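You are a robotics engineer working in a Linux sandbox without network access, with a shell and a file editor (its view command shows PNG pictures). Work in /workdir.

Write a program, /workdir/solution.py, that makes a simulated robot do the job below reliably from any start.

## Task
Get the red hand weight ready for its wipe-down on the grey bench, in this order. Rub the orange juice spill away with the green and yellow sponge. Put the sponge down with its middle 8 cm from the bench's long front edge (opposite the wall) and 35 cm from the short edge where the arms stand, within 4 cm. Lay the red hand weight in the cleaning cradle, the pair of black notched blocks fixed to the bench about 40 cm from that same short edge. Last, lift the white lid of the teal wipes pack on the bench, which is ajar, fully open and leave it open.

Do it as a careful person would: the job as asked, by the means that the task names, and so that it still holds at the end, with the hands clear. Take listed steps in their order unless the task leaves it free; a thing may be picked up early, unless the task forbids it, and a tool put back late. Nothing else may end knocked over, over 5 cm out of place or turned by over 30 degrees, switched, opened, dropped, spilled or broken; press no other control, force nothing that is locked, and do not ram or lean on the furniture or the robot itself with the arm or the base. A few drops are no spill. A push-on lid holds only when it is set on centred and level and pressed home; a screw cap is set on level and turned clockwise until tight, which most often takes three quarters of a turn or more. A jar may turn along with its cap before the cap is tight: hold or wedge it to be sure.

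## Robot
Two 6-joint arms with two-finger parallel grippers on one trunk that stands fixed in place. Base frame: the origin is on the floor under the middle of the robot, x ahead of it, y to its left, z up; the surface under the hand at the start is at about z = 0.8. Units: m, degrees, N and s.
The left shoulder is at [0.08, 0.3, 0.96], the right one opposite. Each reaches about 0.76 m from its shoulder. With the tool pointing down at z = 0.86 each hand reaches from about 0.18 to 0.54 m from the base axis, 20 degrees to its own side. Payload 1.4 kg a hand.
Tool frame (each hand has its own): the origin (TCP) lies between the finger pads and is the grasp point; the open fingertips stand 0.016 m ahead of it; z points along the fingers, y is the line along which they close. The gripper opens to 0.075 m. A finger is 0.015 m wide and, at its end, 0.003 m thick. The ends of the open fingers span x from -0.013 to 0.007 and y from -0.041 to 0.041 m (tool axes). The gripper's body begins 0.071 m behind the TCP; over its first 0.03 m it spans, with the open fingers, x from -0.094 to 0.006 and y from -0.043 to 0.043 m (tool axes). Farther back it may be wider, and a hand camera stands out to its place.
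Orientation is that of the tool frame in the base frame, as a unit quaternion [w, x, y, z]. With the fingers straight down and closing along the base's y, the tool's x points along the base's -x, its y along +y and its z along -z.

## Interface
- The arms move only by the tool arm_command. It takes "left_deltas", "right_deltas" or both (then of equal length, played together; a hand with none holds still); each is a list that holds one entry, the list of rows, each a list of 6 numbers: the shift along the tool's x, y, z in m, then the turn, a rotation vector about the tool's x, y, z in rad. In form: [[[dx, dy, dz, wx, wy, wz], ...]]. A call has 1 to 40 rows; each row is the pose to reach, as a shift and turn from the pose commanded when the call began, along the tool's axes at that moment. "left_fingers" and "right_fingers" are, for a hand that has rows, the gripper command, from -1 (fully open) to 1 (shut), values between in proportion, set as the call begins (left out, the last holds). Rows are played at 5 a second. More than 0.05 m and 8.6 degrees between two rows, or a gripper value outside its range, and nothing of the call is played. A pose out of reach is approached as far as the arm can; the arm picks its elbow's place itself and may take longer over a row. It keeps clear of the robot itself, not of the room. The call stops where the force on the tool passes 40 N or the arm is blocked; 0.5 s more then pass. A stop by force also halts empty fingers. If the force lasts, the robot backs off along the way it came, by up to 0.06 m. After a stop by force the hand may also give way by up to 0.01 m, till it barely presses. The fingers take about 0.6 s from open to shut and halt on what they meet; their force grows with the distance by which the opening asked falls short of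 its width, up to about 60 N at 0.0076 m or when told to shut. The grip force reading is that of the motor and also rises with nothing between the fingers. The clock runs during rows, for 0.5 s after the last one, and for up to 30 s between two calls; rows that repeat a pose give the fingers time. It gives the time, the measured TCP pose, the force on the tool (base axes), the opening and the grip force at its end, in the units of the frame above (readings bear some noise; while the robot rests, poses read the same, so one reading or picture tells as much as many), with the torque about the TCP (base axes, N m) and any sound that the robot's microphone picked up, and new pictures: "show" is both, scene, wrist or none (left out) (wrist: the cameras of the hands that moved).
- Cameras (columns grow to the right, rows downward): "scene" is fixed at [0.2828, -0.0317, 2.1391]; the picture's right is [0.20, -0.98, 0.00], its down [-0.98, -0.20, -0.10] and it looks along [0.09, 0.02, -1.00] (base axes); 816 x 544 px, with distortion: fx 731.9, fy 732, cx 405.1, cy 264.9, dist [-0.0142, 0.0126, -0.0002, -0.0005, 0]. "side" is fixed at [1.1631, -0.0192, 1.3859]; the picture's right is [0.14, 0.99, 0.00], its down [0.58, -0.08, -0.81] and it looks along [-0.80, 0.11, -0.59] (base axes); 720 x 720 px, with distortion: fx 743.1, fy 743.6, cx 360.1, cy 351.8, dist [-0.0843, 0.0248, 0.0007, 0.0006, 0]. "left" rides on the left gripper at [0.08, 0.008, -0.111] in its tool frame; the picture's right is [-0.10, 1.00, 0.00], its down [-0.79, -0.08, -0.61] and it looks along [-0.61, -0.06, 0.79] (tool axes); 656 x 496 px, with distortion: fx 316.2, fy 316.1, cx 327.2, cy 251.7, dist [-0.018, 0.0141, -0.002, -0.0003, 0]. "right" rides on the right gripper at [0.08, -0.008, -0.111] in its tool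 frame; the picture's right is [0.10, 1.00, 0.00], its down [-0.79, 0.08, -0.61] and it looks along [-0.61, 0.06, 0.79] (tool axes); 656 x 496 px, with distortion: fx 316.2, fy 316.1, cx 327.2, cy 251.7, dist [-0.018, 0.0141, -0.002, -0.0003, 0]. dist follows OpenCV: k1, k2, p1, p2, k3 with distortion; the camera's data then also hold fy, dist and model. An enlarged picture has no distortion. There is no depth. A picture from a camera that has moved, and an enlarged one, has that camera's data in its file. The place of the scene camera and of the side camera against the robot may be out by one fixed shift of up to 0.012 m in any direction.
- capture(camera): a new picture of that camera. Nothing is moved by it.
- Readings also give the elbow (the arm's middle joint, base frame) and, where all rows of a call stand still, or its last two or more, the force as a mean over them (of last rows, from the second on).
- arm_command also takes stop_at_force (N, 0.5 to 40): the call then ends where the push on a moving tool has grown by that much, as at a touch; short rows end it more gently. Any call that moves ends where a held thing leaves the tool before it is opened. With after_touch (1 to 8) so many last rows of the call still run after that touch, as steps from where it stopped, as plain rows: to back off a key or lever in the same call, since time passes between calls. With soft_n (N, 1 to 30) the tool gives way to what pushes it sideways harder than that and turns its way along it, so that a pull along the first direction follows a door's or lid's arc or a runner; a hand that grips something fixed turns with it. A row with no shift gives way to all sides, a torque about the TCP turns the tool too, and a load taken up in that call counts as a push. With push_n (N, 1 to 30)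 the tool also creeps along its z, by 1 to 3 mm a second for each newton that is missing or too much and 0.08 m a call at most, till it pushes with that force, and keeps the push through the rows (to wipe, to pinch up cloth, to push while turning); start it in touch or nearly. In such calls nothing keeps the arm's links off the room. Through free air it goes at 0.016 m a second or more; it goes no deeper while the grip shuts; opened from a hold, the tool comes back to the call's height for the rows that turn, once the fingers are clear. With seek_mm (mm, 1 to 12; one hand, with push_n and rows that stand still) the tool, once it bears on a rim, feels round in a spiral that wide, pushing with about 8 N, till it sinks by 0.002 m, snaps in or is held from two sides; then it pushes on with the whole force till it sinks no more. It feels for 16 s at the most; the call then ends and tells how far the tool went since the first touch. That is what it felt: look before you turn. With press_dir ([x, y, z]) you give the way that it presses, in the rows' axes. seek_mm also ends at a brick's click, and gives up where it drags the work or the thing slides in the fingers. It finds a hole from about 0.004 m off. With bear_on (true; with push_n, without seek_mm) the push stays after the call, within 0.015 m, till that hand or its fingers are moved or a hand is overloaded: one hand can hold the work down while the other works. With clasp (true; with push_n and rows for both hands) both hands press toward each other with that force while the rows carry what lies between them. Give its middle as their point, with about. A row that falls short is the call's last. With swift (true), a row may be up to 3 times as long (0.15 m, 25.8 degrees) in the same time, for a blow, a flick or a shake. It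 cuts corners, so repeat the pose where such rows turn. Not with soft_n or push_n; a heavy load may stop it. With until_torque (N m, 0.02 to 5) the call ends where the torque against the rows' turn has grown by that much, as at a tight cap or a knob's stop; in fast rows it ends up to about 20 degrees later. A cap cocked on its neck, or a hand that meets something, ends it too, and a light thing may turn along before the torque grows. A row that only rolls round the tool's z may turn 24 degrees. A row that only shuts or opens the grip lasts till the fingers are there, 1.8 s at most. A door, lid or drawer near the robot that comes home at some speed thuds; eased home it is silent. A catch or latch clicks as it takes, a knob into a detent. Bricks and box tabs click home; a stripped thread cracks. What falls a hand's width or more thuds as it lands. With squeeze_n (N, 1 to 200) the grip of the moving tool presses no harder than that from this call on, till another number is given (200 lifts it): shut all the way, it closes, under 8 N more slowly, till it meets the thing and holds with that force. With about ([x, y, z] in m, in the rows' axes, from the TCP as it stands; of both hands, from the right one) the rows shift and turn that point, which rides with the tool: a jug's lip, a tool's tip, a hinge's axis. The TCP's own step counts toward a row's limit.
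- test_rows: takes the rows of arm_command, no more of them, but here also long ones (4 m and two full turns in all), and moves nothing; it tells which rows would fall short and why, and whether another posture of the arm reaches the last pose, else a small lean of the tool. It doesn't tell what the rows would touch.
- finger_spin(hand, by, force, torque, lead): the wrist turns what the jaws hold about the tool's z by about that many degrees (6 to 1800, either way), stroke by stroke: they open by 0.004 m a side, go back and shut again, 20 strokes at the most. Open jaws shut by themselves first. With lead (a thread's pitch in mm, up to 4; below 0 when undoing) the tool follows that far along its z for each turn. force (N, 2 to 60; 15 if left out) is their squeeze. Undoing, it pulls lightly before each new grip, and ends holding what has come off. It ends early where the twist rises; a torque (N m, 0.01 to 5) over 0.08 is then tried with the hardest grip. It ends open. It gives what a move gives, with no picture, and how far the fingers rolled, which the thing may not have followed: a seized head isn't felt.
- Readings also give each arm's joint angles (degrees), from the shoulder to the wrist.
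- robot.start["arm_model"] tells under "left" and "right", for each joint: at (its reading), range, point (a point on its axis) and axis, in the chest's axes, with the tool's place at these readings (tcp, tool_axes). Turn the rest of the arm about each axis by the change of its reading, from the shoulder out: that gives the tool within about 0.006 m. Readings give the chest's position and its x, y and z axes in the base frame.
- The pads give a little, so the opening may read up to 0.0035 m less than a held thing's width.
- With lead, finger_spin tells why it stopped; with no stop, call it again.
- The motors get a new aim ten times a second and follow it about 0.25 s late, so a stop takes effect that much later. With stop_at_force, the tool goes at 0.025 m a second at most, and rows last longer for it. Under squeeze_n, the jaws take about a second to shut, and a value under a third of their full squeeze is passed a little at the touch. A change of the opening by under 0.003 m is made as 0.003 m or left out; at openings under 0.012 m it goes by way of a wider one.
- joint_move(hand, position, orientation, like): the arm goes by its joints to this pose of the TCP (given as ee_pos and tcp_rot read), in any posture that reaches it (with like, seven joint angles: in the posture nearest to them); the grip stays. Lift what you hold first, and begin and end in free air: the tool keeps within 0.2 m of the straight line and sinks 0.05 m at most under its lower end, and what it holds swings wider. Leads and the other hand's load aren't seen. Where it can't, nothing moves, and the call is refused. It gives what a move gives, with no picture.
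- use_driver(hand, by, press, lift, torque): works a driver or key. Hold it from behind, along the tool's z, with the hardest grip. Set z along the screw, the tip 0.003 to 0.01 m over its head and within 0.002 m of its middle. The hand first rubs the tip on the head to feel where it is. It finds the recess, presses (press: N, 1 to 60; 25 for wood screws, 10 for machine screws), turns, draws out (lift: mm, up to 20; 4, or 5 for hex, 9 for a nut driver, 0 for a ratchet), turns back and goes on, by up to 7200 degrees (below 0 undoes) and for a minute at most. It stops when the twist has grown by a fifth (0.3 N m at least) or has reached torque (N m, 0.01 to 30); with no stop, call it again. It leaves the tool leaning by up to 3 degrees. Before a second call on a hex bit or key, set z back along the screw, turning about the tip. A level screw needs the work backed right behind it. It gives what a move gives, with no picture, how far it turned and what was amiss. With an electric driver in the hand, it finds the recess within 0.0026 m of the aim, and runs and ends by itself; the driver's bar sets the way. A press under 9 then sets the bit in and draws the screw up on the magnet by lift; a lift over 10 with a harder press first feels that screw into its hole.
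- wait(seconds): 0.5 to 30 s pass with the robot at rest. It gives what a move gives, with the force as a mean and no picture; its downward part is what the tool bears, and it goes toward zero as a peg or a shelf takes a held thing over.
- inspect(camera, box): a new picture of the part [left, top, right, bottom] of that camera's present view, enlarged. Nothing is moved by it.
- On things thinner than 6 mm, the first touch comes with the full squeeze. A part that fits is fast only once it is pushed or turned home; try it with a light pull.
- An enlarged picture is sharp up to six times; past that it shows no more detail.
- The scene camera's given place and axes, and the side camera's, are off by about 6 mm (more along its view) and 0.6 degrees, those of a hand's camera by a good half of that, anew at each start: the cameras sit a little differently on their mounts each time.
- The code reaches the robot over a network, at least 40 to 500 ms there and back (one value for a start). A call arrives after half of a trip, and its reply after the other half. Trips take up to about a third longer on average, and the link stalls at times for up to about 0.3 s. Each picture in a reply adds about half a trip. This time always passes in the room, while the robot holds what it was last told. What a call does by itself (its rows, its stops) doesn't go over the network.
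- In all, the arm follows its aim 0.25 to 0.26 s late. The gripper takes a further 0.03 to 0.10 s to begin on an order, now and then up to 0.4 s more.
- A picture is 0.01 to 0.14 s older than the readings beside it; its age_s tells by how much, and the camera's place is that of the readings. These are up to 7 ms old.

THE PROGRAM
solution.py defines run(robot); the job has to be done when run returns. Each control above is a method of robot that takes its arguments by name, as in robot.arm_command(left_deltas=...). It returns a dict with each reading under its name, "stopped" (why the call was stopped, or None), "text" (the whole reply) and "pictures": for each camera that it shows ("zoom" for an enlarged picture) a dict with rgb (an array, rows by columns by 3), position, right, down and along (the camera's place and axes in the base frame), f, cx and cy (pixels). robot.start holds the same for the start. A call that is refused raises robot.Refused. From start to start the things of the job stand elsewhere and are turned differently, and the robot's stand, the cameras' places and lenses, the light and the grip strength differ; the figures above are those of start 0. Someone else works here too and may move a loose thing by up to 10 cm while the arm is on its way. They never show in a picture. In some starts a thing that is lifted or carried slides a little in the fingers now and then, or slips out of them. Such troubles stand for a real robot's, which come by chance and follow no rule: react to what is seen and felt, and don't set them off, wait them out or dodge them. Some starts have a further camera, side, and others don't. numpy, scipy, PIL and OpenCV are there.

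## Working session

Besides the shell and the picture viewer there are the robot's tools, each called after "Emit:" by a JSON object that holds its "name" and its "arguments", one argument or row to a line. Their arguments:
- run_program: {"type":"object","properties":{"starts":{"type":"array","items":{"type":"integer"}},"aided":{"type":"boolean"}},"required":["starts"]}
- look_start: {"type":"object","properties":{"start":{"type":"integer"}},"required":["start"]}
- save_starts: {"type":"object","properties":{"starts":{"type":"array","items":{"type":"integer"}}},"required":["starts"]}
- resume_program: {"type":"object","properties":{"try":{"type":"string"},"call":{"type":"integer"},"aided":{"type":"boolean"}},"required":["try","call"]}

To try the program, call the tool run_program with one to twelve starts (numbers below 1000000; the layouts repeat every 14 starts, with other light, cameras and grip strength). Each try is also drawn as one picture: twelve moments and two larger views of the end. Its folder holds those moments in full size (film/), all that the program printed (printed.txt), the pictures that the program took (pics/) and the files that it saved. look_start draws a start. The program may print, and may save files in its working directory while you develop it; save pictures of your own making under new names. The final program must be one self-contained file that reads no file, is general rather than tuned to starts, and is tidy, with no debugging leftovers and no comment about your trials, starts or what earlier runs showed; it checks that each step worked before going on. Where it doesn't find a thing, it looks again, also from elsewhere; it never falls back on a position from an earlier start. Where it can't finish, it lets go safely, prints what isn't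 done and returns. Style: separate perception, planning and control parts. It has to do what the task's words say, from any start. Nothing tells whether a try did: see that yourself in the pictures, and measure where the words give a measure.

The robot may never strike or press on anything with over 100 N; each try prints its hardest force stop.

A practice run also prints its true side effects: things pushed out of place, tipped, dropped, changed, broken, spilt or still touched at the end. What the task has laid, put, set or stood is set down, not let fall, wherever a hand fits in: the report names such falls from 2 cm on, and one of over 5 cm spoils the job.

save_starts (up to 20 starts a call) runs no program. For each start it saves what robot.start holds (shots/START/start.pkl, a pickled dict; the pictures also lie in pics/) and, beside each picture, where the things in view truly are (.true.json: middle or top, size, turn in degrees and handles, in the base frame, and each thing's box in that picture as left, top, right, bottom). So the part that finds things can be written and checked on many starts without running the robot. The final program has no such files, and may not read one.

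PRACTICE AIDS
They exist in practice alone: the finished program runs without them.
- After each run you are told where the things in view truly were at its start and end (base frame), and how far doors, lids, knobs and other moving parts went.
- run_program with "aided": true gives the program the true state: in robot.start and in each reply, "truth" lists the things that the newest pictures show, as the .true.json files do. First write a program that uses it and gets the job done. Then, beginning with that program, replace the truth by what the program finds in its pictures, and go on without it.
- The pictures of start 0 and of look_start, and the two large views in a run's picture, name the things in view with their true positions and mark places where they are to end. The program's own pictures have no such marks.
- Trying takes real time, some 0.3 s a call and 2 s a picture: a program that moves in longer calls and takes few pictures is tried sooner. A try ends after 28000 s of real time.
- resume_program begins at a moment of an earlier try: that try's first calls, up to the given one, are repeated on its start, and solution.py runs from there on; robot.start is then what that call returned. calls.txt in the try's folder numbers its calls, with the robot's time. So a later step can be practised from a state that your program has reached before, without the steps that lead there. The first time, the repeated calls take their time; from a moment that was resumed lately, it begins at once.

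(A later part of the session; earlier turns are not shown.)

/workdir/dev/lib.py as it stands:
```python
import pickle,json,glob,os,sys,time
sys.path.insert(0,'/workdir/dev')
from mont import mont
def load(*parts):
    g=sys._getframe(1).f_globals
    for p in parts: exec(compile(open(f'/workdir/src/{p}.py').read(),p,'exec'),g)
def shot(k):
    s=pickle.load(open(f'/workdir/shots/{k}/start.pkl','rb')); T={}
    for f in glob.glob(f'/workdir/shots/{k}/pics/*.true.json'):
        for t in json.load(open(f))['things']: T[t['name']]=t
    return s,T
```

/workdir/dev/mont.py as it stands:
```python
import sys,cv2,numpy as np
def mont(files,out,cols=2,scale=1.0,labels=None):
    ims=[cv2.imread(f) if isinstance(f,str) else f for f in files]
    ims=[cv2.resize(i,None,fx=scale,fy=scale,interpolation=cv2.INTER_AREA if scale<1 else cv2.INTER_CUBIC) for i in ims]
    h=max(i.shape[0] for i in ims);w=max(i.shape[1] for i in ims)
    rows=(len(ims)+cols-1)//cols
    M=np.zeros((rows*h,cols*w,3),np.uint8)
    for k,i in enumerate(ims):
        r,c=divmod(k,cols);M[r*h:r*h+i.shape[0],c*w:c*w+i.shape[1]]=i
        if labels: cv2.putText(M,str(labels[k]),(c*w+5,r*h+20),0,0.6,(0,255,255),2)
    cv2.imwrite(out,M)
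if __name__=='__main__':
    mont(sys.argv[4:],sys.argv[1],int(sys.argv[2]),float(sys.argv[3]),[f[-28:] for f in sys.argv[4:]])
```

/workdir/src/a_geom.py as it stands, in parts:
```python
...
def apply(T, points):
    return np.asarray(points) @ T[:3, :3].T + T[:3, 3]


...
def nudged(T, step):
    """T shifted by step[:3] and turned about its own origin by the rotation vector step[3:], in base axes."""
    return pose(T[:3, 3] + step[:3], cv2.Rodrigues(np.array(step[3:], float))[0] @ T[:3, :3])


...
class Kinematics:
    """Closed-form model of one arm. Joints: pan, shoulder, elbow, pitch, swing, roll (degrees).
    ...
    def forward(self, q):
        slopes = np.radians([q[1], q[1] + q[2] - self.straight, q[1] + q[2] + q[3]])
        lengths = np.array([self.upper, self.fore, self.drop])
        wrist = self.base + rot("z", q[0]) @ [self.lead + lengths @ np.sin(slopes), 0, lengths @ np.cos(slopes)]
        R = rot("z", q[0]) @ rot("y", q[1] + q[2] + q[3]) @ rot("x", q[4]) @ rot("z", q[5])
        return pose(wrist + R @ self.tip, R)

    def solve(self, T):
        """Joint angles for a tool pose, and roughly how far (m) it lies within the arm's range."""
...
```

```bash
cd /workdir && cat > dev/droop.py <<'E'
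import sys,pickle; sys.path.insert(0,'dev')
from lib import *
load('a_geom')
np.set_printoptions(precision=1,suppress=True,linewidth=220)
run=sys.argv[1]; k=int(run.split('start')[1])
s,T=shot(k%14); M={side:Kinematics(s,side) for side in('left','right')}
L=pickle.load(open(run+'/log.pkl','rb'))
prev={}
for e in L:
    if e['kind']=='send':
        m=M[e['side']]; q=m.solve(e['read'])[0]; a=m.solve(e['aim'])[0]
        h=m.forward(q)[2,3]; lev=np.array([m.forward(q+t)[2,3]-h for t in np.eye(6)])/math.radians(1)
        p=prev.get(e['side'],(q,a)); prev[e['side']]=(q,a)
        print(e['n'],e['side'][0],(e['held'] or '-')[0],'q',q.round(),'dq',q-p[0],'da',a-p[1],'droop',a-q,'tq',lev[1:]*9.8, 'e',round(np.linalg.norm(e['aim'][:3,3]-e['read'][:3,3])*1000))
E
python3 dev/droop.py runs/008_start1 | sed 's/  */ /g'
```

```text
1 l - q [40. 0. 99. 60. 0. 0.] dq [0. 0. 0. 0. 0. 0.] da [0. 0. 0. 0. 0. 0.] droop [-0.5 -0.5 0.6 -0.1 -0.1 -0.4] tq [-2.9 -2.8 -0.4 0. 0. ] e 4
2 r - q [ 0. -14. 107. 67. 0. -0.] dq [0. 0. 0. 0. 0. 0.] da [0. 0. 0. 0. 0. 0.] droop [-0. -0.7 1. -0.4 -0.3 0. ] tq [-2.2 -2.8 -0.4 0. -0. ] e 3
5 l - q [40. 1. 99. 60. -0. 0.] dq [-0.1 0.1 -0.1 0.1 -0. 0.1] da [0. 0. 0. 0. 0. 0.] droop [-0.4 -0.6 0.7 -0.2 -0. -0.5] tq [-2.9 -2.8 -0.4 0. 0. ] e 3
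6 l - q [ 8. 25. 91. 42. 20. 38.] dq [-31.8 24. -8.4 -18.1 19.7 38. ] da [-31.5 25.2 -9.7 -18.3 20.1 39.1] droop [-0.1 0.6 -0.6 -0.4 0.3 0.5] tq [-4.1 -3. -0.6 0.3 -0. ] e 5
8 l - q [ 5. 29. 91. 35. 19. 35.] dq [-2.9 4.4 0.3 -7.1 -0.8 -3.2] da [-2.9 4. 1.2 -7. -1.6 -3.7] droop [-0.1 0.2 0.4 -0.4 -0.4 -0. ] tq [-4.3 -3. -0.6 0.3 0. ] e 4
9 l - q [ 5. 29. 92. 35. 18. 35.] dq [ 0. 0. 0.9 -0.2 -1. -0.3] da [-0. -0.4 0.9 0. -0.8 -0.5] droop [-0.1 -0.2 0.4 -0.2 -0.2 -0.2] tq [-4.2 -3. -0.6 0.3 0. ] e 1
10 l - q [ 5. 29. 92. 35. 18. 35.] dq [-0.1 0. -0.1 0.1 0.1 0. ] da [-0. -0.4 0. 0.2 0.2 -0.2] droop [-0.1 -0.6 0.5 -0.1 -0.1 -0.5] tq [-4.2 -3. -0.6 0.3 0. ] e 3
11 l - q [ 5. 29. 92. 35. 18. 34.] dq [ 0. -0.1 0.1 -0.1 0. -0.5] da [ 0. -0.4 0.1 0.1 0.1 -0.3] droop [-0.1 -1. 0.5 0.1 0. -0.3] tq [-4.2 -3. -0.6 0.3 0. ] e 5
13 l - q [ 5. 29. 92. 33. 18. 34.] dq [-0.6 0.4 -0. -1.7 -0. -0.8] da [-0.7 2. 0.2 -2.6 -0.2 -0.4] droop [-0.2 0.5 0.7 -0.8 -0.1 0.1] tq [-4.3 -3. -0.7 0.3 0. ] e 7
14 l - q [ 4. 31. 93. 32. 18. 34.] dq [-0.4 1.5 1. -1.5 -0.3 0.2] da [-0.1 1.5 0.3 -0.9 -0.2 0.4] droop [ 0.1 0.6 -0. -0.3 0. 0.3] tq [-4.3 -2.9 -0.6 0.3 0. ] e 4
15 l - q [ 5. 31. 93. 32. 18. 34.] dq [ 0.2 -0. 0.1 -0.1 0.1 0.1] da [ 0.3 0. -0.7 0.5 0.2 0.2] droop [ 0.2 0.6 -0.8 0.4 0.1 0.4] tq [-4.3 -2.9 -0.6 0.3 0. ] e 3
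16 l - q [ 5. 31. 92. 33. 18. 34.] dq [ 0.1 0.1 -1.1 0.8 0. 0.2] da [ 0.1 0.1 -0.8 0.6 0.1 0.1] droop [ 0.2 0.6 -0.5 0.2 0.1 0.4] tq [-4.3 -3. -0.6 0.3 0. ] e 3
17 l - q [ 4. 33. 92. 30. 18. 34.] dq [-0.3 2.2 0.1 -2.1 0. -0.2] da [-0.7 2.5 -0. -2.5 -0.3 -0.8] droop [-0.3 0.9 -0.6 -0.3 -0.2 -0.2] tq [-4.3 -2.9 -0.6 0.3 0. ] e 5
18 l - q [ 3. 36. 91. 28. 18. 33.] dq [-1.1 2.9 -0.8 -2.3 -0.4 -1.1] da [-1.1 2.6 -0.6 -2.5 -0.6 -1.2] droop [-0.2 0.6 -0.5 -0.5 -0.4 -0.4] tq [-4.4 -2.9 -0.6 0.3 0. ] e 4
19 l - q [ 3. 38. 91. 27. 17. 32.] dq [-0.4 1.8 -0.6 -1.5 -0.2 -0.6] da [-0.4 1.7 -0.4 -1.7 -0.4 -0.6] droop [-0.3 0.5 -0.3 -0.7 -0.5 -0.4] tq [-4.5 -2.9 -0.6 0.3 0. ] e 4
20 l - q [ 3. 38. 91. 26. 17. 32.] dq [-0.1 -0. 0. -0.7 -0.2 -0. ] da [0. 0. 0. 0. 0. 0.] droop [-0.2 0.5 -0.3 0. -0.3 -0.4] tq [-4.5 -2.9 -0.7 0.2 0. ] e 3
21 l s q [ 3. 35. 85. 36. 17. 32.] dq [-0.1 -2.8 -6.1 10.1 0.1 0.1] da [ 0. -4.1 -6.5 10.6 -0. 0. ] droop [-0.2 -0.9 -0.7 0.5 -0.4 -0.4] tq [-4.5 -3. -0.6 0.2 -0. ] e 10
22 l s q [ 3. 34. 84. 37. 17. 32.] dq [ 0. -1.4 -1.1 1.1 -0.1 -0.3] da [ 0.1 -1.4 -0.4 0.5 -0.1 -0.1] droop [-0.1 -0.8 -0. -0. -0.4 -0.2] tq [-4.5 -3.1 -0.7 0.2 0. ] e 7
23 l s q [-12. 44. 68. 37. -5. -9.] dq [-15. 9.9 -15.2 0.2 -22.2 -40.7] da [-15.1 11.3 -15.2 0.1 -22.2 -40.9] droop [-0.2 0.5 -0. -0.1 -0.4 -0.4] tq [-5.1 -3.3 -0.8 -0.1 0. ] e 4
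24 l s q [-12. 44. 69. 37. -5. -9.] dq [-0.1 0.9 0.4 -0.4 -0.1 -0.4] da [-0.1 1.3 0. -0.1 -0. -0.2] droop [-0.2 1. -0.4 0.2 -0.3 -0.2] tq [-5. -3.2 -0.8 -0.1 0. ] e 7
27 l s q [-11. 45. 70. 37. -5. -9.] dq [ 1. 0.2 1.5 -0.2 0. 0.4] da [ 1.3 -0.9 1.9 -0.7 0.4 0.7] droop [ 0.1 -0.1 0.1 -0.4 -0. 0.1] tq [-5. -3.2 -0.7 -0.1 0. ] e 2
28 l s q [-11. 44. 70. 36. -5. -9.] dq [ 0.3 -0.1 0.2 -0.6 0.1 0.1] da [ 0.3 -1. 0.5 -0.5 0.3 0.3] droop [ 0.1 -1. 0.4 -0.4 0.2 0.3] tq [-5. -3.2 -0.8 -0.1 0. ] e 7
29 l s q [-11. 43. 71. 36. -5. -8.] dq [-0.1 -1. 0.7 -0.3 0.2 0.2] da [-0. -0.9 0.3 0. 0.2 0.2] droop [ 0.1 -0.9 0. -0.1 0.2 0.4] tq [-5. -3.2 -0.8 -0.1 0. ] e 8
30 l s q [-11. 43. 74. 32. -5. -8.] dq [-0. 0. 2.9 -4.1 -0.1 0.1] da [ 0. 1.4 2.7 -4.1 0. 0. ] droop [ 0.1 0.5 -0.1 -0.1 0.3 0.3] tq [-5. -3.2 -0.8 -0.1 0. ] e 3
31 l s q [-11. 44. 74. 32. -5. -8.] dq [0. 0.3 0. 0.5 0.3 0.1] da [ 0.1 1. -0.9 1.2 0.1 -0. ] droop [ 0.2 1.1 -1.1 0.6 0.1 0.2] tq [-5. -3.2 -0.8 -0. 0. ] e 5
32 l s q [-11. 45. 73. 33. -4. -8.] dq [ 0.1 1.1 -0.7 0.3 0.1 0.2] da [ 0. 0.9 -0.5 -0.1 -0.2 -0.1] droop [ 0.1 0.9 -0.9 0.2 -0.2 -0.1] tq [-5. -3.1 -0.8 -0. 0. ] e 4
33 l s q [-11. 45. 73. 32. -5. -8.] dq [ 0. 0.5 0.1 -0.6 -0.1 -0.3] da [-0.1 0.2 1. -1.6 -0.3 -0.3] droop [-0. 0.6 -0.1 -0.8 -0.5 -0.1] tq [-5. -3.1 -0.8 -0. 0. ] e 4
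34 l s q [-11. 45. 75. 30. -5. -8.] dq [-0. -0.1 1.4 -2.4 -0.2 -0. ] da [-0.1 -0. 1.4 -1.8 -0.2 -0. ] droop [-0.1 0.6 -0.1 -0.1 -0.5 -0.1] tq [-5. -3.2 -0.8 -0.1 0. ] e 4
35 l s q [-11. 45. 75. 29. -5. -8.] dq [-0.1 0.1 0.3 -0.2 0. 0. ] da [-0.1 0.3 0.4 -0.1 -0. 0. ] droop [-0.1 0.8 -0. -0. -0.5 -0.1] tq [-5. -3.1 -0.8 -0.1 0. ] e 7
36 l s q [-11. 46. 75. 29. -5. -8.] dq [-0. 0.5 0.1 -0.2 -0.3 -0.1] da [-0. 0.4 0.3 -0.3 -0.1 0. ] droop [-0.1 0.8 0.2 -0.2 -0.3 0. ] tq [-5. -3.1 -0.8 -0.1 0. ] e 8
37 l s q [-11. 46. 76. 28. -5. -8.] dq [-0. 0.1 0.8 -1.2 0.1 0.1] da [ 0. 0.3 0.7 -1. 0.3 0.1] droop [-0. 0.9 0.1 -0. -0.1 0. ] tq [-5. -3.1 -0.8 -0.1 0. ] e 9
38 l s q [-11. 46. 76. 28. -5. -8.] dq [-0. 0.2 0.1 -0.4 -0. 0. ] da [ 0. 0.5 0.3 -0.5 0.2 0. ] droop [ 0. 1.2 0.2 -0.1 0.1 -0. ] tq [-5. -3.1 -0.8 -0.1 0. ] e 13
41 l s q [-18. 49. 72. 27. -6. -14.] dq [-6.7 3. -3.8 -0.5 -1.2 -5.9] da [-5.7 2.7 -3.7 1.9 -2.6 -5. ] droop [ 1. 1. 0.4 2.3 -1.3 0.9] tq [-5.2 -3.2 -0.9 -0. -0. ] e 24
42 l s q [-17. 48. 68. 38. -7. -14.] dq [ 0.6 -0.9 -4.4 10.6 -0.8 0.2] da [ 0. -2.8 -5.5 8.3 0. 0. ] droop [ 0.4 -1. -0.7 0. -0.5 0.7] tq [-5. -3. -0.6 -0.1 0. ] e 15
43 l s q [-17. 46. 67. 36. -7. -14.] dq [-0.2 -2.1 -1.1 -2.1 0.3 0.3] da [-0.6 -1.9 -1.1 -2.3 0.8 -0.2] droop [ 0.1 -0.8 -0.8 -0.1 0. 0.2] tq [-5.2 -3.3 -0.8 -0.1 -0. ] e 13
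44 l s q [-3. 46. 57. 42. -3. -4.] dq [14.4 -0.2 -9.6 6. 3.4 9.4] da [14.5 -0.2 -9.7 6.4 3.8 9.6] droop [ 0.2 -0.8 -0.9 0.2 0.4 0.3] tq [-5.3 -3.5 -1. -0. 0. ] e 13
46 l s q [-2. 47. 61. 40. -1. -1.] dq [ 0.6 1.2 3.4 -1.3 2.7 2.9] da [ 0.5 2.5 4.6 -2. 2.3 2.6] droop [ 0.1 0.6 0.3 -0.4 -0. 0.1] tq [-5.2 -3.3 -0.9 0. 0. ] e 7
47 l s q [-2. 48. 63. 39. -1. -2.] dq [-0. 1.1 1.9 -1.1 -0.2 -0.1] da [-0.1 1.4 1.2 -0.6 -0.4 -0.3] droop [ 0. 0.8 -0.4 0.1 -0.2 -0.1] tq [-5.2 -3.2 -0.8 0. 0. ] e 6
50 l s q [-2. 50. 65. 36. -1. -2.] dq [ 0.1 1.5 2.4 -3.4 0. 0. ] da [ 0.2 1.3 2.8 -4. -0.2 -0.2] droop [ 0.2 0.6 0.1 -0.6 -0.4 -0.3] tq [-5.2 -3.2 -0.8 0. 0. ] e 6
51 l s q [-2. 50. 65. 35. -1. -2.] dq [ 0.1 0.3 0.4 -1.1 -0.1 -0.4] da [ 0.1 0.1 1.2 -1.7 -0.2 -0.2] droop [ 0.2 0.3 0.9 -1.2 -0.6 -0.1] tq [-5.2 -3.2 -0.8 0. 0. ] e 7
52 l s q [-2. 50. 66. 34. -1. -2.] dq [ 0. -0. 1.2 -1.1 -0.4 -0. ] da [-0. -0. 1.2 -1.3 -0.1 0.2] droop [ 0.1 0.3 0.9 -1.4 -0.4 0.1] tq [-5.2 -3.2 -0.8 -0. 0. ] e 7
53 l s q [-2. 50. 67. 32. -1. -2.] dq [ 0. 0.3 0.8 -1.2 0.1 0. ] da [-0. 0.3 0.7 -1.1 0.2 0.2] droop [ 0.1 0.3 0.8 -1.2 -0.3 0.3] tq [-5.2 -3.2 -0.8 -0. 0. ] e 6
54 l s q [-2. 50. 68. 31. -1. -2.] dq [-0.1 -0.2 1.1 -1.5 -0.1 0.1] da [-0.1 0.4 0.5 -0.8 0.1 0.2] droop [ 0.1 0.9 0.2 -0.6 -0.1 0.4] tq [-5.2 -3.2 -0.8 -0. 0. ] e 8
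55 l s q [-2. 51. 69. 30. -1. -2.] dq [-0. 0.3 0.2 -0.6 0.3 0.2] da [-0. 0.7 -0.3 0.2 0.2 0.1] droop [ 0.1 1.3 -0.3 0.3 -0.2 0.2] tq [-5.2 -3.2 -0.8 -0. 0. ] e 11
56 l s q [-2. 51. 68. 30. -1. -2.] dq [ 0. 0.2 -0.2 0. -0.1 -0. ] da [ 0. 0.6 -0.2 0.3 -0.1 -0.2] droop [ 0.1 1.7 -0.3 0.6 -0.1 0.1] tq [-5.2 -3.2 -0.8 -0. 0. ] e 16
57 l - q [-2. 51. 68. 30. -1. -2.] dq [ 0. 0.1 -0.1 0.2 0. 0. ] da [0. 0. 0. 0. 0. 0.] droop [ 0.1 1.6 -0.2 0.4 -0.1 0.1] tq [-5.2 -3.2 -0.8 -0. 0. ] e 14
58 l - q [-2. 51. 63. 39. -1. -2.] dq [-0. -0.1 -5.3 8.3 -0. 0.1] da [-0. -2.4 -6.1 8.5 -0. -0. ] droop [ 0.1 -0.7 -1. 0.6 -0.1 0. ] tq [-5.1 -3.1 -0.7 -0. 0. ] e 12
59 l - q [40. -0. 99. 60. -0. -0.] dq [ 41.9 -51.1 35.7 21.6 0.7 1.2] da [ 42. -50.8 37. 21.4 1. 1.4] droop [ 0.3 -0.4 0.4 0.4 0.1 0.3] tq [-2.9 -2.9 -0.4 0. 0. ] e 4
62 r - q [ -0. -15. 108. 67. 0. -0.] dq [-0.2 -0.2 0.6 -0.4 -0.2 -0.1] da [0. 0. 0. 0. 0. 0.] droop [ 0.1 -0.5 0.5 -0. -0.2 0.2] tq [-2.2 -2.8 -0.4 0. -0. ] e 2
63 r - q [ 52. 32. 82. 31. -15. -1.] dq [ 52.2 46.8 -25.5 -35.4 -15.5 -0.9] da [ 52.3 47.8 -25.8 -35.8 -15.6 -1.1] droop [ 0.2 0.4 0.2 -0.5 -0.2 -0. ] tq [-4.7 -3.3 -0.9 -0.3 0.1] e 5
65 r - q [ 54. 40. 77. 28. -13. 2.] dq [ 2.3 8.1 -5.3 -3. 2. 3.4] da [ 2.3 8.1 -5.5 -3.4 2.6 3.7] droop [ 0.3 0.4 0. -0.8 0.3 0.3] tq [-5. -3.3 -0.9 -0.3 0.1] e 4
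66 r - q [ 54. 40. 77. 28. -13. 3.] dq [ 0. 0. -0.1 -0.6 0.4 0.4] da [ 0.1 -0. -0.2 -0.3 0.5 0.4] droop [ 0.3 0.4 -0. -0.5 0.3 0.3] tq [-5. -3.3 -1. -0.3 0.1] e 3
68 r - q [ 55. 42. 76. 27. -13. 3.] dq [ 0.5 2. -1.1 -0.8 0.3 0.3] da [ 0.5 2.5 -2. -0.5 0.4 0.5] droop [ 0.3 0.9 -0.9 -0.2 0.4 0.5] tq [-5.1 -3.3 -0.9 -0.3 0.1] e 5
69 r - q [ 55. 43. 75. 27. -12. 3.] dq [ 0. 0.7 -1.2 -0.1 0.1 0.4] da [ 0. 0.5 -0.9 0.3 0.1 0.2] droop [ 0.3 0.8 -0.7 0.2 0.4 0.2] tq [-5.1 -3.4 -1. -0.3 0.1] e 4
70 r - q [ 55. 43. 75. 27. -12. 3.] dq [-0. -0. -0. 0.2 -0.1 -0. ] da [-0. -0.1 0.3 0.4 -0. -0.2] droop [ 0.2 0.7 -0.4 0.4 0.4 -0. ] tq [-5.1 -3.4 -1. -0.3 0.1] e 5
71 r - q [ 55. 43. 75. 27. -12. 3.] dq [ 0.2 0. 0.3 0.1 0.5 -0.1] da [-0. -0.1 0.3 0.2 0. -0.2] droop [ 0.1 0.6 -0.3 0.6 -0.1 -0.1] tq [-5.1 -3.3 -1. -0.3 0.1] e 4
72 r - q [ 55. 45. 74. 27. -12. 3.] dq [ 0.1 2.4 -1. -0.5 -0.1 -0. ] da [ 0.3 3. -2.2 -0.8 -0.2 0.3] droop [ 0.2 1.1 -1.5 0.2 -0.2 0.1] tq [-5.2 -3.3 -0.9 -0.3 0.1] e 5
73 r - q [ 56. 49. 69. 26. -12. 4.] dq [ 0.5 4.1 -4.8 -0.4 0.1 0.5] da [ 0.6 3.6 -3.6 -1. 0.2 0.6] droop [ 0.2 0.6 -0.3 -0.4 -0.1 0.3] tq [-5.3 -3.3 -1. -0.3 0.1] e 5
74 r - q [ 56. 51. 69. 25. -12. 4.] dq [ 0.3 1.8 -0.6 -0.8 -0.1 0.3] da [ 0.4 1.9 -0.9 -1. 0.2 0.4] droop [ 0.3 0.7 -0.6 -0.6 0.2 0.3] tq [-5.3 -3.3 -0.9 -0.3 0.1] e 5
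75 r - q [ 56. 52. 67. 25. -12. 4.] dq [ 0.1 0.3 -1.2 -0.1 0.2 -0.1] da [ 0. 0.1 -0.3 -0.2 0.3 0. ] droop [ 0.2 0.5 0.3 -0.7 0.3 0.4] tq [-5.4 -3.4 -1. -0.3 0.1] e 5
76 r - q [ 56. 52. 68. 25. -11. 4.] dq [ 0. -0. 0.9 -0.7 0.4 0.3] da [-0.1 -0.2 0.9 -0.1 0.1 0.1] droop [0.1 0.2 0.3 0. 0.1 0.2] tq [-5.4 -3.3 -1. -0.3 0.1] e 4
77 r - q [ 56. 52. 68. 25. -12. 4.] dq [-0. 0. -0.1 0.2 -0.1 0. ] da [-0.1 -0.2 -0. 0.7 -0.3 -0.2] droop [ 0.1 -0.1 0.4 0.5 -0.2 -0.1] tq [-5.4 -3.3 -1. -0.3 0.1] e 5
78 r - q [ 56. 52. 68. 25. -12. 5.] dq [ 0. 0. -0. 0.2 -0.3 0.1] da [0. 0. 0. 0. 0. 0.] droop [ 0. -0.1 0.4 0.3 0.2 -0.2] tq [-5.4 -3.3 -1. -0.3 0.1] e 4
79 r w q [ 56. 51. 67. 27. -11. 4.] dq [-0. -0.5 -0.8 2.2 0.5 -0.4] da [ 0. -5.1 -3.8 0.3 -0.4 0.1] droop [ 0.1 -4.7 -2.6 -1.6 -0.7 0.4] tq [-5.3 -3.3 -0.9 -0.3 0.1] e 70
80 r w q [ 56. 49. 61. 37. -11. 4.] dq [-0.1 -1.9 -6.5 9.8 0.3 0.2] da [ 0. -2.4 -6.7 8.1 -0.5 0.4] droop [ 0.2 -5.2 -2.7 -3.3 -1.5 0.6] tq [-5.3 -3.3 -0.9 -0.3 0.1] e 80
81 r w q [ 56. 49. 60. 37. -11. 5.] dq [ 0.1 -0.3 -0.8 -0.1 -0.1 0.2] da [ 0.1 -0.5 -0.2 -1.7 -0.7 0.2] droop [ 0.2 -5.4 -2.1 -4.8 -2.1 0.6] tq [-5.3 -3.4 -0.9 -0.3 0.1] e 83
83 r w q [ 22. 55. 56. 21. -19. -69.] dq [-34.4 6. -4.1 -15.7 -8.1 -74. ] da [-34.6 8.2 -5.4 -20. -6.6 -76.1] droop [-0.1 -3.2 -3.5 -9.1 -0.6 -1.5] tq [-6.2 -4.1 -1.7 -0.1 -0.3] e 102
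84 r w q [ 22. 58. 56. 18. -19. -71.] dq [-0.2 3.1 -0.5 -2.8 0.7 -1.2] da [-0.3 3. -0.7 -3.1 1.2 -1.5] droop [-0.1 -3.4 -3.7 -9.3 -0.1 -1.9] tq [-6.3 -4.1 -1.7 -0.1 -0.3] e 108
86 r w q [ 21. 59. 56. 22. -17. -69.] dq [-0.8 1.4 0.8 3.9 1.7 1.3] da [-0.6 4.8 4.5 13.2 1.8 3.2] droop [0. 0. 0. 0. 0. 0.] tq [-6.1 -3.9 -1.5 -0.1 -0.2] e 0
87 r w q [ 21. 59. 56. 22. -17. -69.] dq [-0. -0.1 -0. 0.1 -0. -0. ] da [-0. -0.7 -1.2 1.8 -0. 0. ] droop [ 0. -0.6 -1.1 1.7 0. 0. ] tq [-6.1 -3.9 -1.5 -0.1 -0.2] e 10
88 r w q [ 21. 59. 56. 22. -17. -69.] dq [ 0.2 0. 0.1 -0.3 0. 0.1] da [ 0. 0.4 0.4 -0.8 0. 0. ] droop [-0.1 -0.2 -0.9 1.2 0. -0. ] tq [-6.1 -3.9 -1.5 -0.1 -0.2] e 5
89 r w q [ 21. 60. 56. 22. -17. -69.] dq [-0.2 0.2 -0.2 0.2 -0. -0.1] da [-0.1 0.4 0.3 -0.6 -0. -0.1] droop [-0.1 0. -0.3 0.4 0. -0. ] tq [-6.1 -3.9 -1.5 -0.1 -0.2] e 1
90 r - q [ 21. 59. 56. 20. -17. -70.] dq [-0. -0.1 -0.7 -2.7 -0. -0.8] da [0. 0. 0. 0. 0. 0.] droop [-0. 0.1 0.4 3.1 0.1 0.8] tq [-6.3 -4. -1.6 -0.1 -0.3] e 18
91 r - q [ 19. 46. 71. 16. -18. -72.] dq [ -1.9 -13.2 15.2 -3.5 -1.4 -1.5] da [ -2.1 -12.3 14.1 -1.4 -1.5 -1.6] droop [-0.3 1. -0.6 5.3 -0. 0.7] tq [-5.9 -4.1 -1.6 -0.1 -0.3] e 27
92 r - q [ 19. 44. 69. 20. -18. -72.] dq [-0. -2.5 -1.2 3.9 0.1 -0. ] da [ 0. -1.4 -4.4 5.8 0. 0. ] droop [-0.2 2.1 -3.8 7.3 -0.1 0.8] tq [-5.9 -4.1 -1.6 -0.1 -0.3] e 18
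93 r - q [ -3. -19. 114. 64. -3. -2.] dq [-21.5 -62.6 44.4 43.7 15. 69.4] da [-18.8 -59. 38.9 46.8 18.3 71.7] droop [ 2.5 5.8 -9.3 10.3 3.1 3.1] tq [-2.1 -2.9 -0.4 -0.1 0. ] e 20
96 r - q [ -3. -19. 114. 64. -3. -2.] dq [-0.1 -0.3 0.3 0. -0.1 0.2] da [0. 0. 0. 0. 0. 0.] droop [ 2.6 6.1 -9.6 10.3 3.2 2.9] tq [-2.1 -2.9 -0.4 -0.1 0. ] e 20
97 r - q [ 63. 7. 130. 0. 54. 39.] dq [ 65.7 26.4 16.3 -63.3 57.2 40.8] da [ 63.2 21.2 17.1 -55.7 50.6 44.6] droop [ 0.1 0.8 -8.7 17.9 -3.4 6.6] tq [-3.4 -3. -1. 0.9 -0. ] e 13
98 r - q [ 61. 2. 130. 10. 48. 44.] dq [-2.4 -5.2 -0.2 9.3 -6. 5. ] da [-2.6 -5.2 0.9 7.6 -6.6 3.8] droop [-0.1 0.8 -7.7 16.1 -4. 5.4] tq [-3.3 -3.2 -1. 0.8 0. ] e 15
99 r - q [ 60. 2. 131. 9. 47. 43.] dq [-0.3 -0. 0.7 -1. -0.6 -1. ] da [-0.2 -0. 1. -1.8 -0.6 -1.2] droop [ 0. 0.8 -7.4 15.4 -4. 5.3] tq [-3.3 -3.1 -1. 0.8 0. ] e 14
101 r - q [ 63. 2. 131. 14. 50. 48.] dq [ 2.7 0.2 -0.4 4.8 2.6 5.2] da [ 3. 0.2 -0.8 4.5 2.8 5.5] droop [ 0.3 0.8 -7.8 15. -3.8 5.6] tq [-3.1 -3. -0.9 0.9 -0. ] e 17
102 r - q [ 63. 2. 130. 13. 50. 48.] dq [ 0.4 -0.1 -0.1 -0.5 0.3 0.2] da [ 0.3 0. -0.4 -0.4 0.2 0.4] droop [ 0.3 0.9 -8.1 15.2 -3.8 5.8] tq [-3.2 -3. -0.9 0.9 0. ] e 17
103 r - q [ 63. 2. 130. 13. 50. 48.] dq [-0. -0. -0. -0.1 -0.1 -0.1] da [-0. 0.1 -0.4 0.2 -0.1 0.2] droop [ 0.3 1. -8.5 15.5 -3.8 6. ] tq [-3.2 -3. -0.9 0.9 0. ] e 18
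105 r - q [ 66. 5. 122. 25. 54. 58.] dq [ 2.9 3.2 -8.2 11.6 3.5 9.8] da [ 2.5 4.4 -8.3 10.6 3.2 8.8] droop [-0. 2.3 -8.6 14.5 -4.2 5.1] tq [-3.2 -3. -0.7 1. 0. ] e 14
106 r - q [ 66. 7. 121. 24. 54. 58.] dq [-0. 1.6 -0.8 -0.2 -0. -0.1] da [-0.3 1.3 -0.1 -1. -0.3 -1. ] droop [-0.3 1.9 -7.9 13.7 -4.4 4.2] tq [-3.3 -2.9 -0.7 1. 0. ] e 12
107 r - q [ 66. 7. 122. 23. 54. 57.] dq [-0.1 -0. 0.2 -0.8 0.1 -0.9] da [-0.3 -0.4 0.7 -0.8 -0.3 -0.9] droop [-0.5 1.5 -7.4 13.8 -4.8 4.2] tq [-3.3 -2.9 -0.7 1. 0. ] e 12
108 r - q [ 66. 7. 122. 23. 53. 57.] dq [-0.1 -0. 0.4 -0.3 -0.2 -0.2] da [-0.1 -0.4 0.5 0.1 -0.4 0. ] droop [-0.5 1.2 -7.3 14.2 -5. 4.4] tq [-3.3 -2.9 -0.7 1. 0. ] e 14
110 r - q [ 58. 13. 124. 6. 48. 45.] dq [ -7.6 5.8 1.8 -16.7 -5.7 -11.4] da [ -7.1 5.4 3.1 -16.8 -4.5 -10.7] droop [ 0.1 0.8 -6. 14.1 -3.8 5.1] tq [-3.6 -3. -1. 0.8 0. ] e 14
111 r - q [ 58. 13. 125. 6. 48. 46.] dq [ 0.2 0.1 0.8 -0.5 0.7 0.5] da [ 0.5 -0.4 1.3 -0.1 1.2 0.7] droop [ 0.3 0.3 -5.5 14.5 -3.2 5.4] tq [-3.6 -3. -1. 0.8 0. ] e 16
112 r - q [ 59. 13. 125. 6. 49. 46.] dq [0.2 0. 0.7 0. 0.4 0.2] da [ 0.3 -0.5 0.5 0.4 0.5 0.2] droop [ 0.4 -0.2 -5.7 14.9 -3. 5.4] tq [-3.6 -3. -0.9 0.8 0. ] e 17
113 r - q [ 59. 13. 125. 6. 49. 46.] dq [ 0.1 -0.1 0.1 0.2 0.3 -0.1] da [ 0.1 -0.5 -0.2 0.4 0.2 0. ] droop [ 0.5 -0.7 -6. 15. -3.1 5.5] tq [-3.5 -2.9 -0.9 0.8 -0. ] e 18
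114 r - q [ 54. 14. 122. 4. 46. 41.] dq [-4.3 1.4 -3.9 -2.5 -3. -4.9] da [-4.8 2.9 -3.8 -3.9 -3.1 -5.6] droop [ 0. 0.9 -5.9 13.6 -3.2 4.7] tq [-3.8 -3.2 -1.1 0.8 0. ] e 13
115 r - q [ 54. 16. 121. 2. 46. 40.] dq [-0.5 2. -0.2 -1.5 -0.3 -0.7] da [-0.5 1.6 0.1 -1.5 -0.1 -0.7] droop [-0. 0.5 -5.6 13.6 -3.1 4.7] tq [-3.8 -3.1 -1.1 0.8 0. ] e 13
116 r - q [ 49. 15. 110. 19. 39. 41.] dq [ -4.7 -1.7 -10.9 17. -7.2 0.4] da [ -5. 0.1 -12.6 15.8 -7.3 -0.6] droop [-0.4 2.2 -7.3 12.3 -3.1 3.7] tq [-4. -3.3 -1. 0.7 0. ] e 10
117 r - q [43. 21. 94. 31. 31. 39.] dq [ -6. 6. -16.5 11.3 -7.8 -1.9] da [ -6.2 8.7 -17. 10.1 -7.6 -3.2] droop [-0.5 4.9 -7.8 11.1 -3. 2.3] tq [-4.4 -3.4 -1. 0.5 0. ] e 14
118 r - q [38. 34. 77. 40. 24. 36.] dq [ -5. 13. -16.7 9. -6.8 -2.7] da [ -5. 12.8 -15.2 7.2 -6.4 -3.1] droop [-0.5 4.7 -6.3 9.4 -2.6 1.9] tq [-4.7 -3.3 -0.8 0.4 0. ] e 20
119 r - q [36. 40. 72. 40. 22. 35.] dq [-2.1 6.3 -5.1 0.7 -2.2 -0.9] da [-1.9 5.8 -3.4 -1. -2.2 -1.2] droop [-0.3 4.2 -4.6 7.7 -2.6 1.7] tq [-4.9 -3.2 -0.8 0.3 0. ] e 26
120 r - q [37. 35. 71. 48. 22. 36.] dq [ 1.1 -4.7 -1.1 7.6 0.1 0.9] da [ 1.3 -4.3 -5.4 10.2 0.6 1.2] droop [-0.1 4.5 -8.9 10.3 -2.1 2. ] tq [-4.7 -3.2 -0.7 0.3 -0. ] e 9
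121 r - q [ 65. 8. 123. 16. 54. 51.] dq [ 28. -26.8 51.6 -32.3 32.5 14.8] da [ 27.9 -29.3 52.7 -27.3 30.5 18.2] droop [-0.2 2.1 -7.8 15.4 -4.2 5.4] tq [-3.4 -3. -0.8 1. 0. ] e 11
123 r - q [ -2. -19. 111. 72. -6. 4.] dq [-66.8 -27.7 -12.2 56.7 -60.7 -47.1] da [-65.1 -23.5 -14.4 51.3 -54.5 -50.8] droop [ 1.5 6.4 -10. 9.9 2. 1.8] tq [-1.8 -2.7 -0.2 -0.2 0.1] e 22
```

```bash
cd /workdir && cat > dev/t3.py <<'E'
import sys,pickle; sys.path.insert(0,'dev')
from lib import *
load('a_geom')
np.set_printoptions(precision=3,suppress=True,linewidth=220)
L=pickle.load(open('runs/008_start1/log.pkl','rb'))
for e in L:
    if e['kind']=='send' and 109<e['n']<122:
        T=nudged(e['read'],e['error']); tip=apply(T,[0,0,0.016]); d=tip-[0.435+0.037,-0.04,0.85]
        print(e['n'],tip,'read tip',apply(e['read'],[0,0,.016]),'r %.3f ang %.0f'%(np.hypot(d[0],d[2]),math.degrees(math.atan2(d[2],-d[0]))),e['F'])
    if e['kind']=='capture' and e['n'] in (109,122): print(e['truth'])
for k in range(14):
    s,T=shot(k); print(k,{n[-6:]:np.round(t.get('middle',t.get('top')),3).tolist() for n,t in T.items() if n in('sponge','hand weight','right cleaning cradle','wipes pack')},T['hand weight'].get('turn'), 'side' in s['pictures'])
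E
python3 dev/t3.py; python3 dev/mont.py dev/m1.png 2 1 runs/008_start1/pics/135_right.png runs/008_start1/pics/150_right.png runs/008_start1/pics/107_zoom.png runs/008_start1/pics/033_zoom.png
```

```text
[{'name': 'sponge', 'centre': [0.63, 0.277, 0.816], 'corners': [[0.586, 0.308, 0.803], [0.585, 0.248, 0.817], [0.674, 0.246, 0.803], [0.676, 0.306, 0.803]], 'top_z': 0.832}, {'name': 'cleaning bench top', 'top': [0.98, -0.04, 0.8], 'size': [0.72, 1.36], 'yaw': 90.0}, {'name': 'hand weight', 'centre': [0.68, -0.07, 0.832], 'size': [0.06, 0.164, 0.052], 'yaw': 180.0, 'tilt': 7, 'foot_top_z': [0.802, 0.861]}, {'name': 'right cleaning cradle', 'top': [0.68, -0.06, 0.804], 'size': [0.22, 0.13], 'yaw': 90.0}, {'name': 'bench wipes pack lid', 'centre': [0.437, -0.045, 0.873], 'handles': [[0.399, -0.045, 0.893]], 'moves': 'turns', 'axis': [0.0, 1.0, 0.0], 'pivot': [0.467, -0.045, 0.85], 'now': 30.0, 'shut_open': [0.0, 150.0]}, {'name': 'wipes pack', 'centre': [0.43, -0.045, 0.823], 'size': [0.114, 0.224, 0.047], 'yaw': 180.0, 'tilt': 0, 'foot_top_z': [0.8, 0.847]}, {'name': 'paper cup', 'centre': [0.36, -0.33, 0.856], 'size': [0.09, 0.088, 0.112], 'yaw': 90.0, 'tilt': 0, 'foot_top_z': [0.8, 0.912]}, {'name': 'dial', 'centre': [0.48, -0.33, 0.848], 'moves': 'turns', 'axis': [0.0, 0.0, -1.0], 'pivot': [0.48, -0.33, 0.839], 'now': 0.3, 'shut_open': [0.0, 355.0]}, {'name': 'kitchen timer', 'centre': [0.48, -0.33, 0.817], 'size': [0.062, 0.062, 0.034], 'yaw': -180.0, 'tilt': 0, 'foot_top_z': [0.8, 0.834]}, {'name': 'right bench drawer', 'centre': [0.577, 0.17, 0.66], 'handles': [[0.577, 0.355, 0.69]], 'moves': 'slides', 'axis': [0.0, 1.0, 0.0], 'now': 0.0, 'shut_open': [0.0, 0.36]}]
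110 [ 0.386 -0.035  0.87 ] read tip [ 0.366 -0.022  0.887] r 0.089 ang 13 [-1.4, -1.5, 2.6]
111 [ 0.384 -0.038  0.867] read tip [ 0.365 -0.025  0.883] r 0.090 ang 11 [0.7, 1.3, 2.0]
112 [ 0.381 -0.041  0.864] read tip [ 0.362 -0.028  0.88 ] r 0.092 ang 9 [0.2, -1.1, 0.0]
113 [ 0.381 -0.043  0.864] read tip [ 0.362 -0.029  0.88 ] r 0.092 ang 9 [1.8, 2.1, -1.0]
114 [ 0.413 -0.039  0.877] read tip [ 0.394 -0.026  0.893] r 0.065 ang 24 [-2.7, -3.3, 0.1]
115 [ 0.417 -0.039  0.866] read tip [ 0.398 -0.026  0.882] r 0.057 ang 16 [-2.7, -2.6, 0.5]
116 [ 0.43  -0.047  0.898] read tip [ 0.411 -0.033  0.915] r 0.064 ang 49 [-2.2, -1.6, -2.4]
117 [ 0.471 -0.041  0.923] read tip [ 0.452 -0.028  0.94 ] r 0.073 ang 90 [-3.9, -3.4, -0.2]
118 [ 0.511 -0.039  0.896] read tip [ 0.492 -0.025  0.912] r 0.060 ang 130 [-6.3, -4.6, -1.8]
119 [ 0.529 -0.041  0.869] read tip [ 0.51  -0.027  0.885] r 0.061 ang 161 [-3.0, -2.5, 1.6]
120 [ 0.507 -0.046  0.905] read tip [ 0.487 -0.032  0.922] r 0.065 ang 122 [0.3, -0.1, -2.2]
121 [ 0.353 -0.028  0.901] read tip [ 0.334 -0.015  0.917] r 0.129 ang 23 [-1.5, -0.3, 2.2]
[{'name': 'sponge', 'centre': [0.63, 0.277, 0.816], 'corners': [[0.586, 0.308, 0.803], [0.585, 0.248, 0.817], [0.674, 0.246, 0.803], [0.676, 0.306, 0.803]], 'top_z': 0.832}, {'name': 'cleaning bench top', 'top': [0.98, -0.04, 0.8], 'size': [0.72, 1.36], 'yaw': 90.0}, {'name': 'hand weight', 'centre': [0.68, -0.07, 0.832], 'size': [0.06, 0.164, 0.052], 'yaw': 180.0, 'tilt': 7, 'foot_top_z': [0.802, 0.861]}, {'name': 'right cleaning cradle', 'top': [0.68, -0.06, 0.804], 'size': [0.22, 0.13], 'yaw': 90.0}, {'name': 'bench wipes pack lid', 'centre': [0.502, -0.045, 0.869], 'handles': [[0.534, -0.045, 0.896]], 'moves': 'turns', 'axis': [0.0, 1.0, 0.0], 'pivot': [0.468, -0.045, 0.85], 'now': 142.3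, 'shut_open': [0.0, 150.0]}, {'name': 'wipes pack', 'centre': [0.431, -0.045, 0.823], 'size': [0.114, 0.224, 0.047], 'yaw': 180.0, 'tilt': 0, 'foot_top_z': [0.8, 0.847]}, {'name': 'paper cup', 'centre': [0.36, -0.33, 0.856], 'size': [0.09, 0.088, 0.112], 'yaw': 90.0, 'tilt': 0, 'foot_top_z': [0.8, 0.912]}, {'name': 'dial', 'centre': [0.48, -0.33, 0.848], 'moves': 'turns', 'axis': [0.0, 0.0, -1.0], 'pivot': [0.48, -0.33, 0.839], 'now': 0.3, 'shut_open': [0.0, 355.0]}, {'name': 'kitchen timer', 'centre': [0.48, -0.33, 0.817], 'size': [0.062, 0.062, 0.034], 'yaw': -180.0, 'tilt': 0, 'foot_top_z': [0.8, 0.834]}, {'name': 'right bench drawer', 'centre': [0.577, 0.17, 0.66], 'handles': [[0.577, 0.355, 0.69]], 'moves': 'slides', 'axis': [0.0, 1.0, 0.0], 'now': 0.0, 'shut_open': [0.0, 0.36]}]Traceback (most recent call last):
  File "/workdir/dev/t3.py", line 12, in <module>
    s,T=shot(k); print(k,{n[-6:]:np.round(t.get('middle',t.get('top')),3).tolist() for n,t in T.items() if n in('sponge','hand weight','right cleaning cradle','wipes pack')},T['hand weight'].get('turn'), 'side' in s['pictures'])
                                 ~~~~~~~~^^^^^^^^^^^^^^^^^^^^^^^^^^^^^^^^
    return _wrapfunc(a, 'round', decimals=decimals, out=out)
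    return _wrapit(obj, method, *args, **kwds)
    result = getattr(arr, method)(*args, **kwds)
TypeError: unsupported operand type(s) for *: 'NoneType' and 'float'
```

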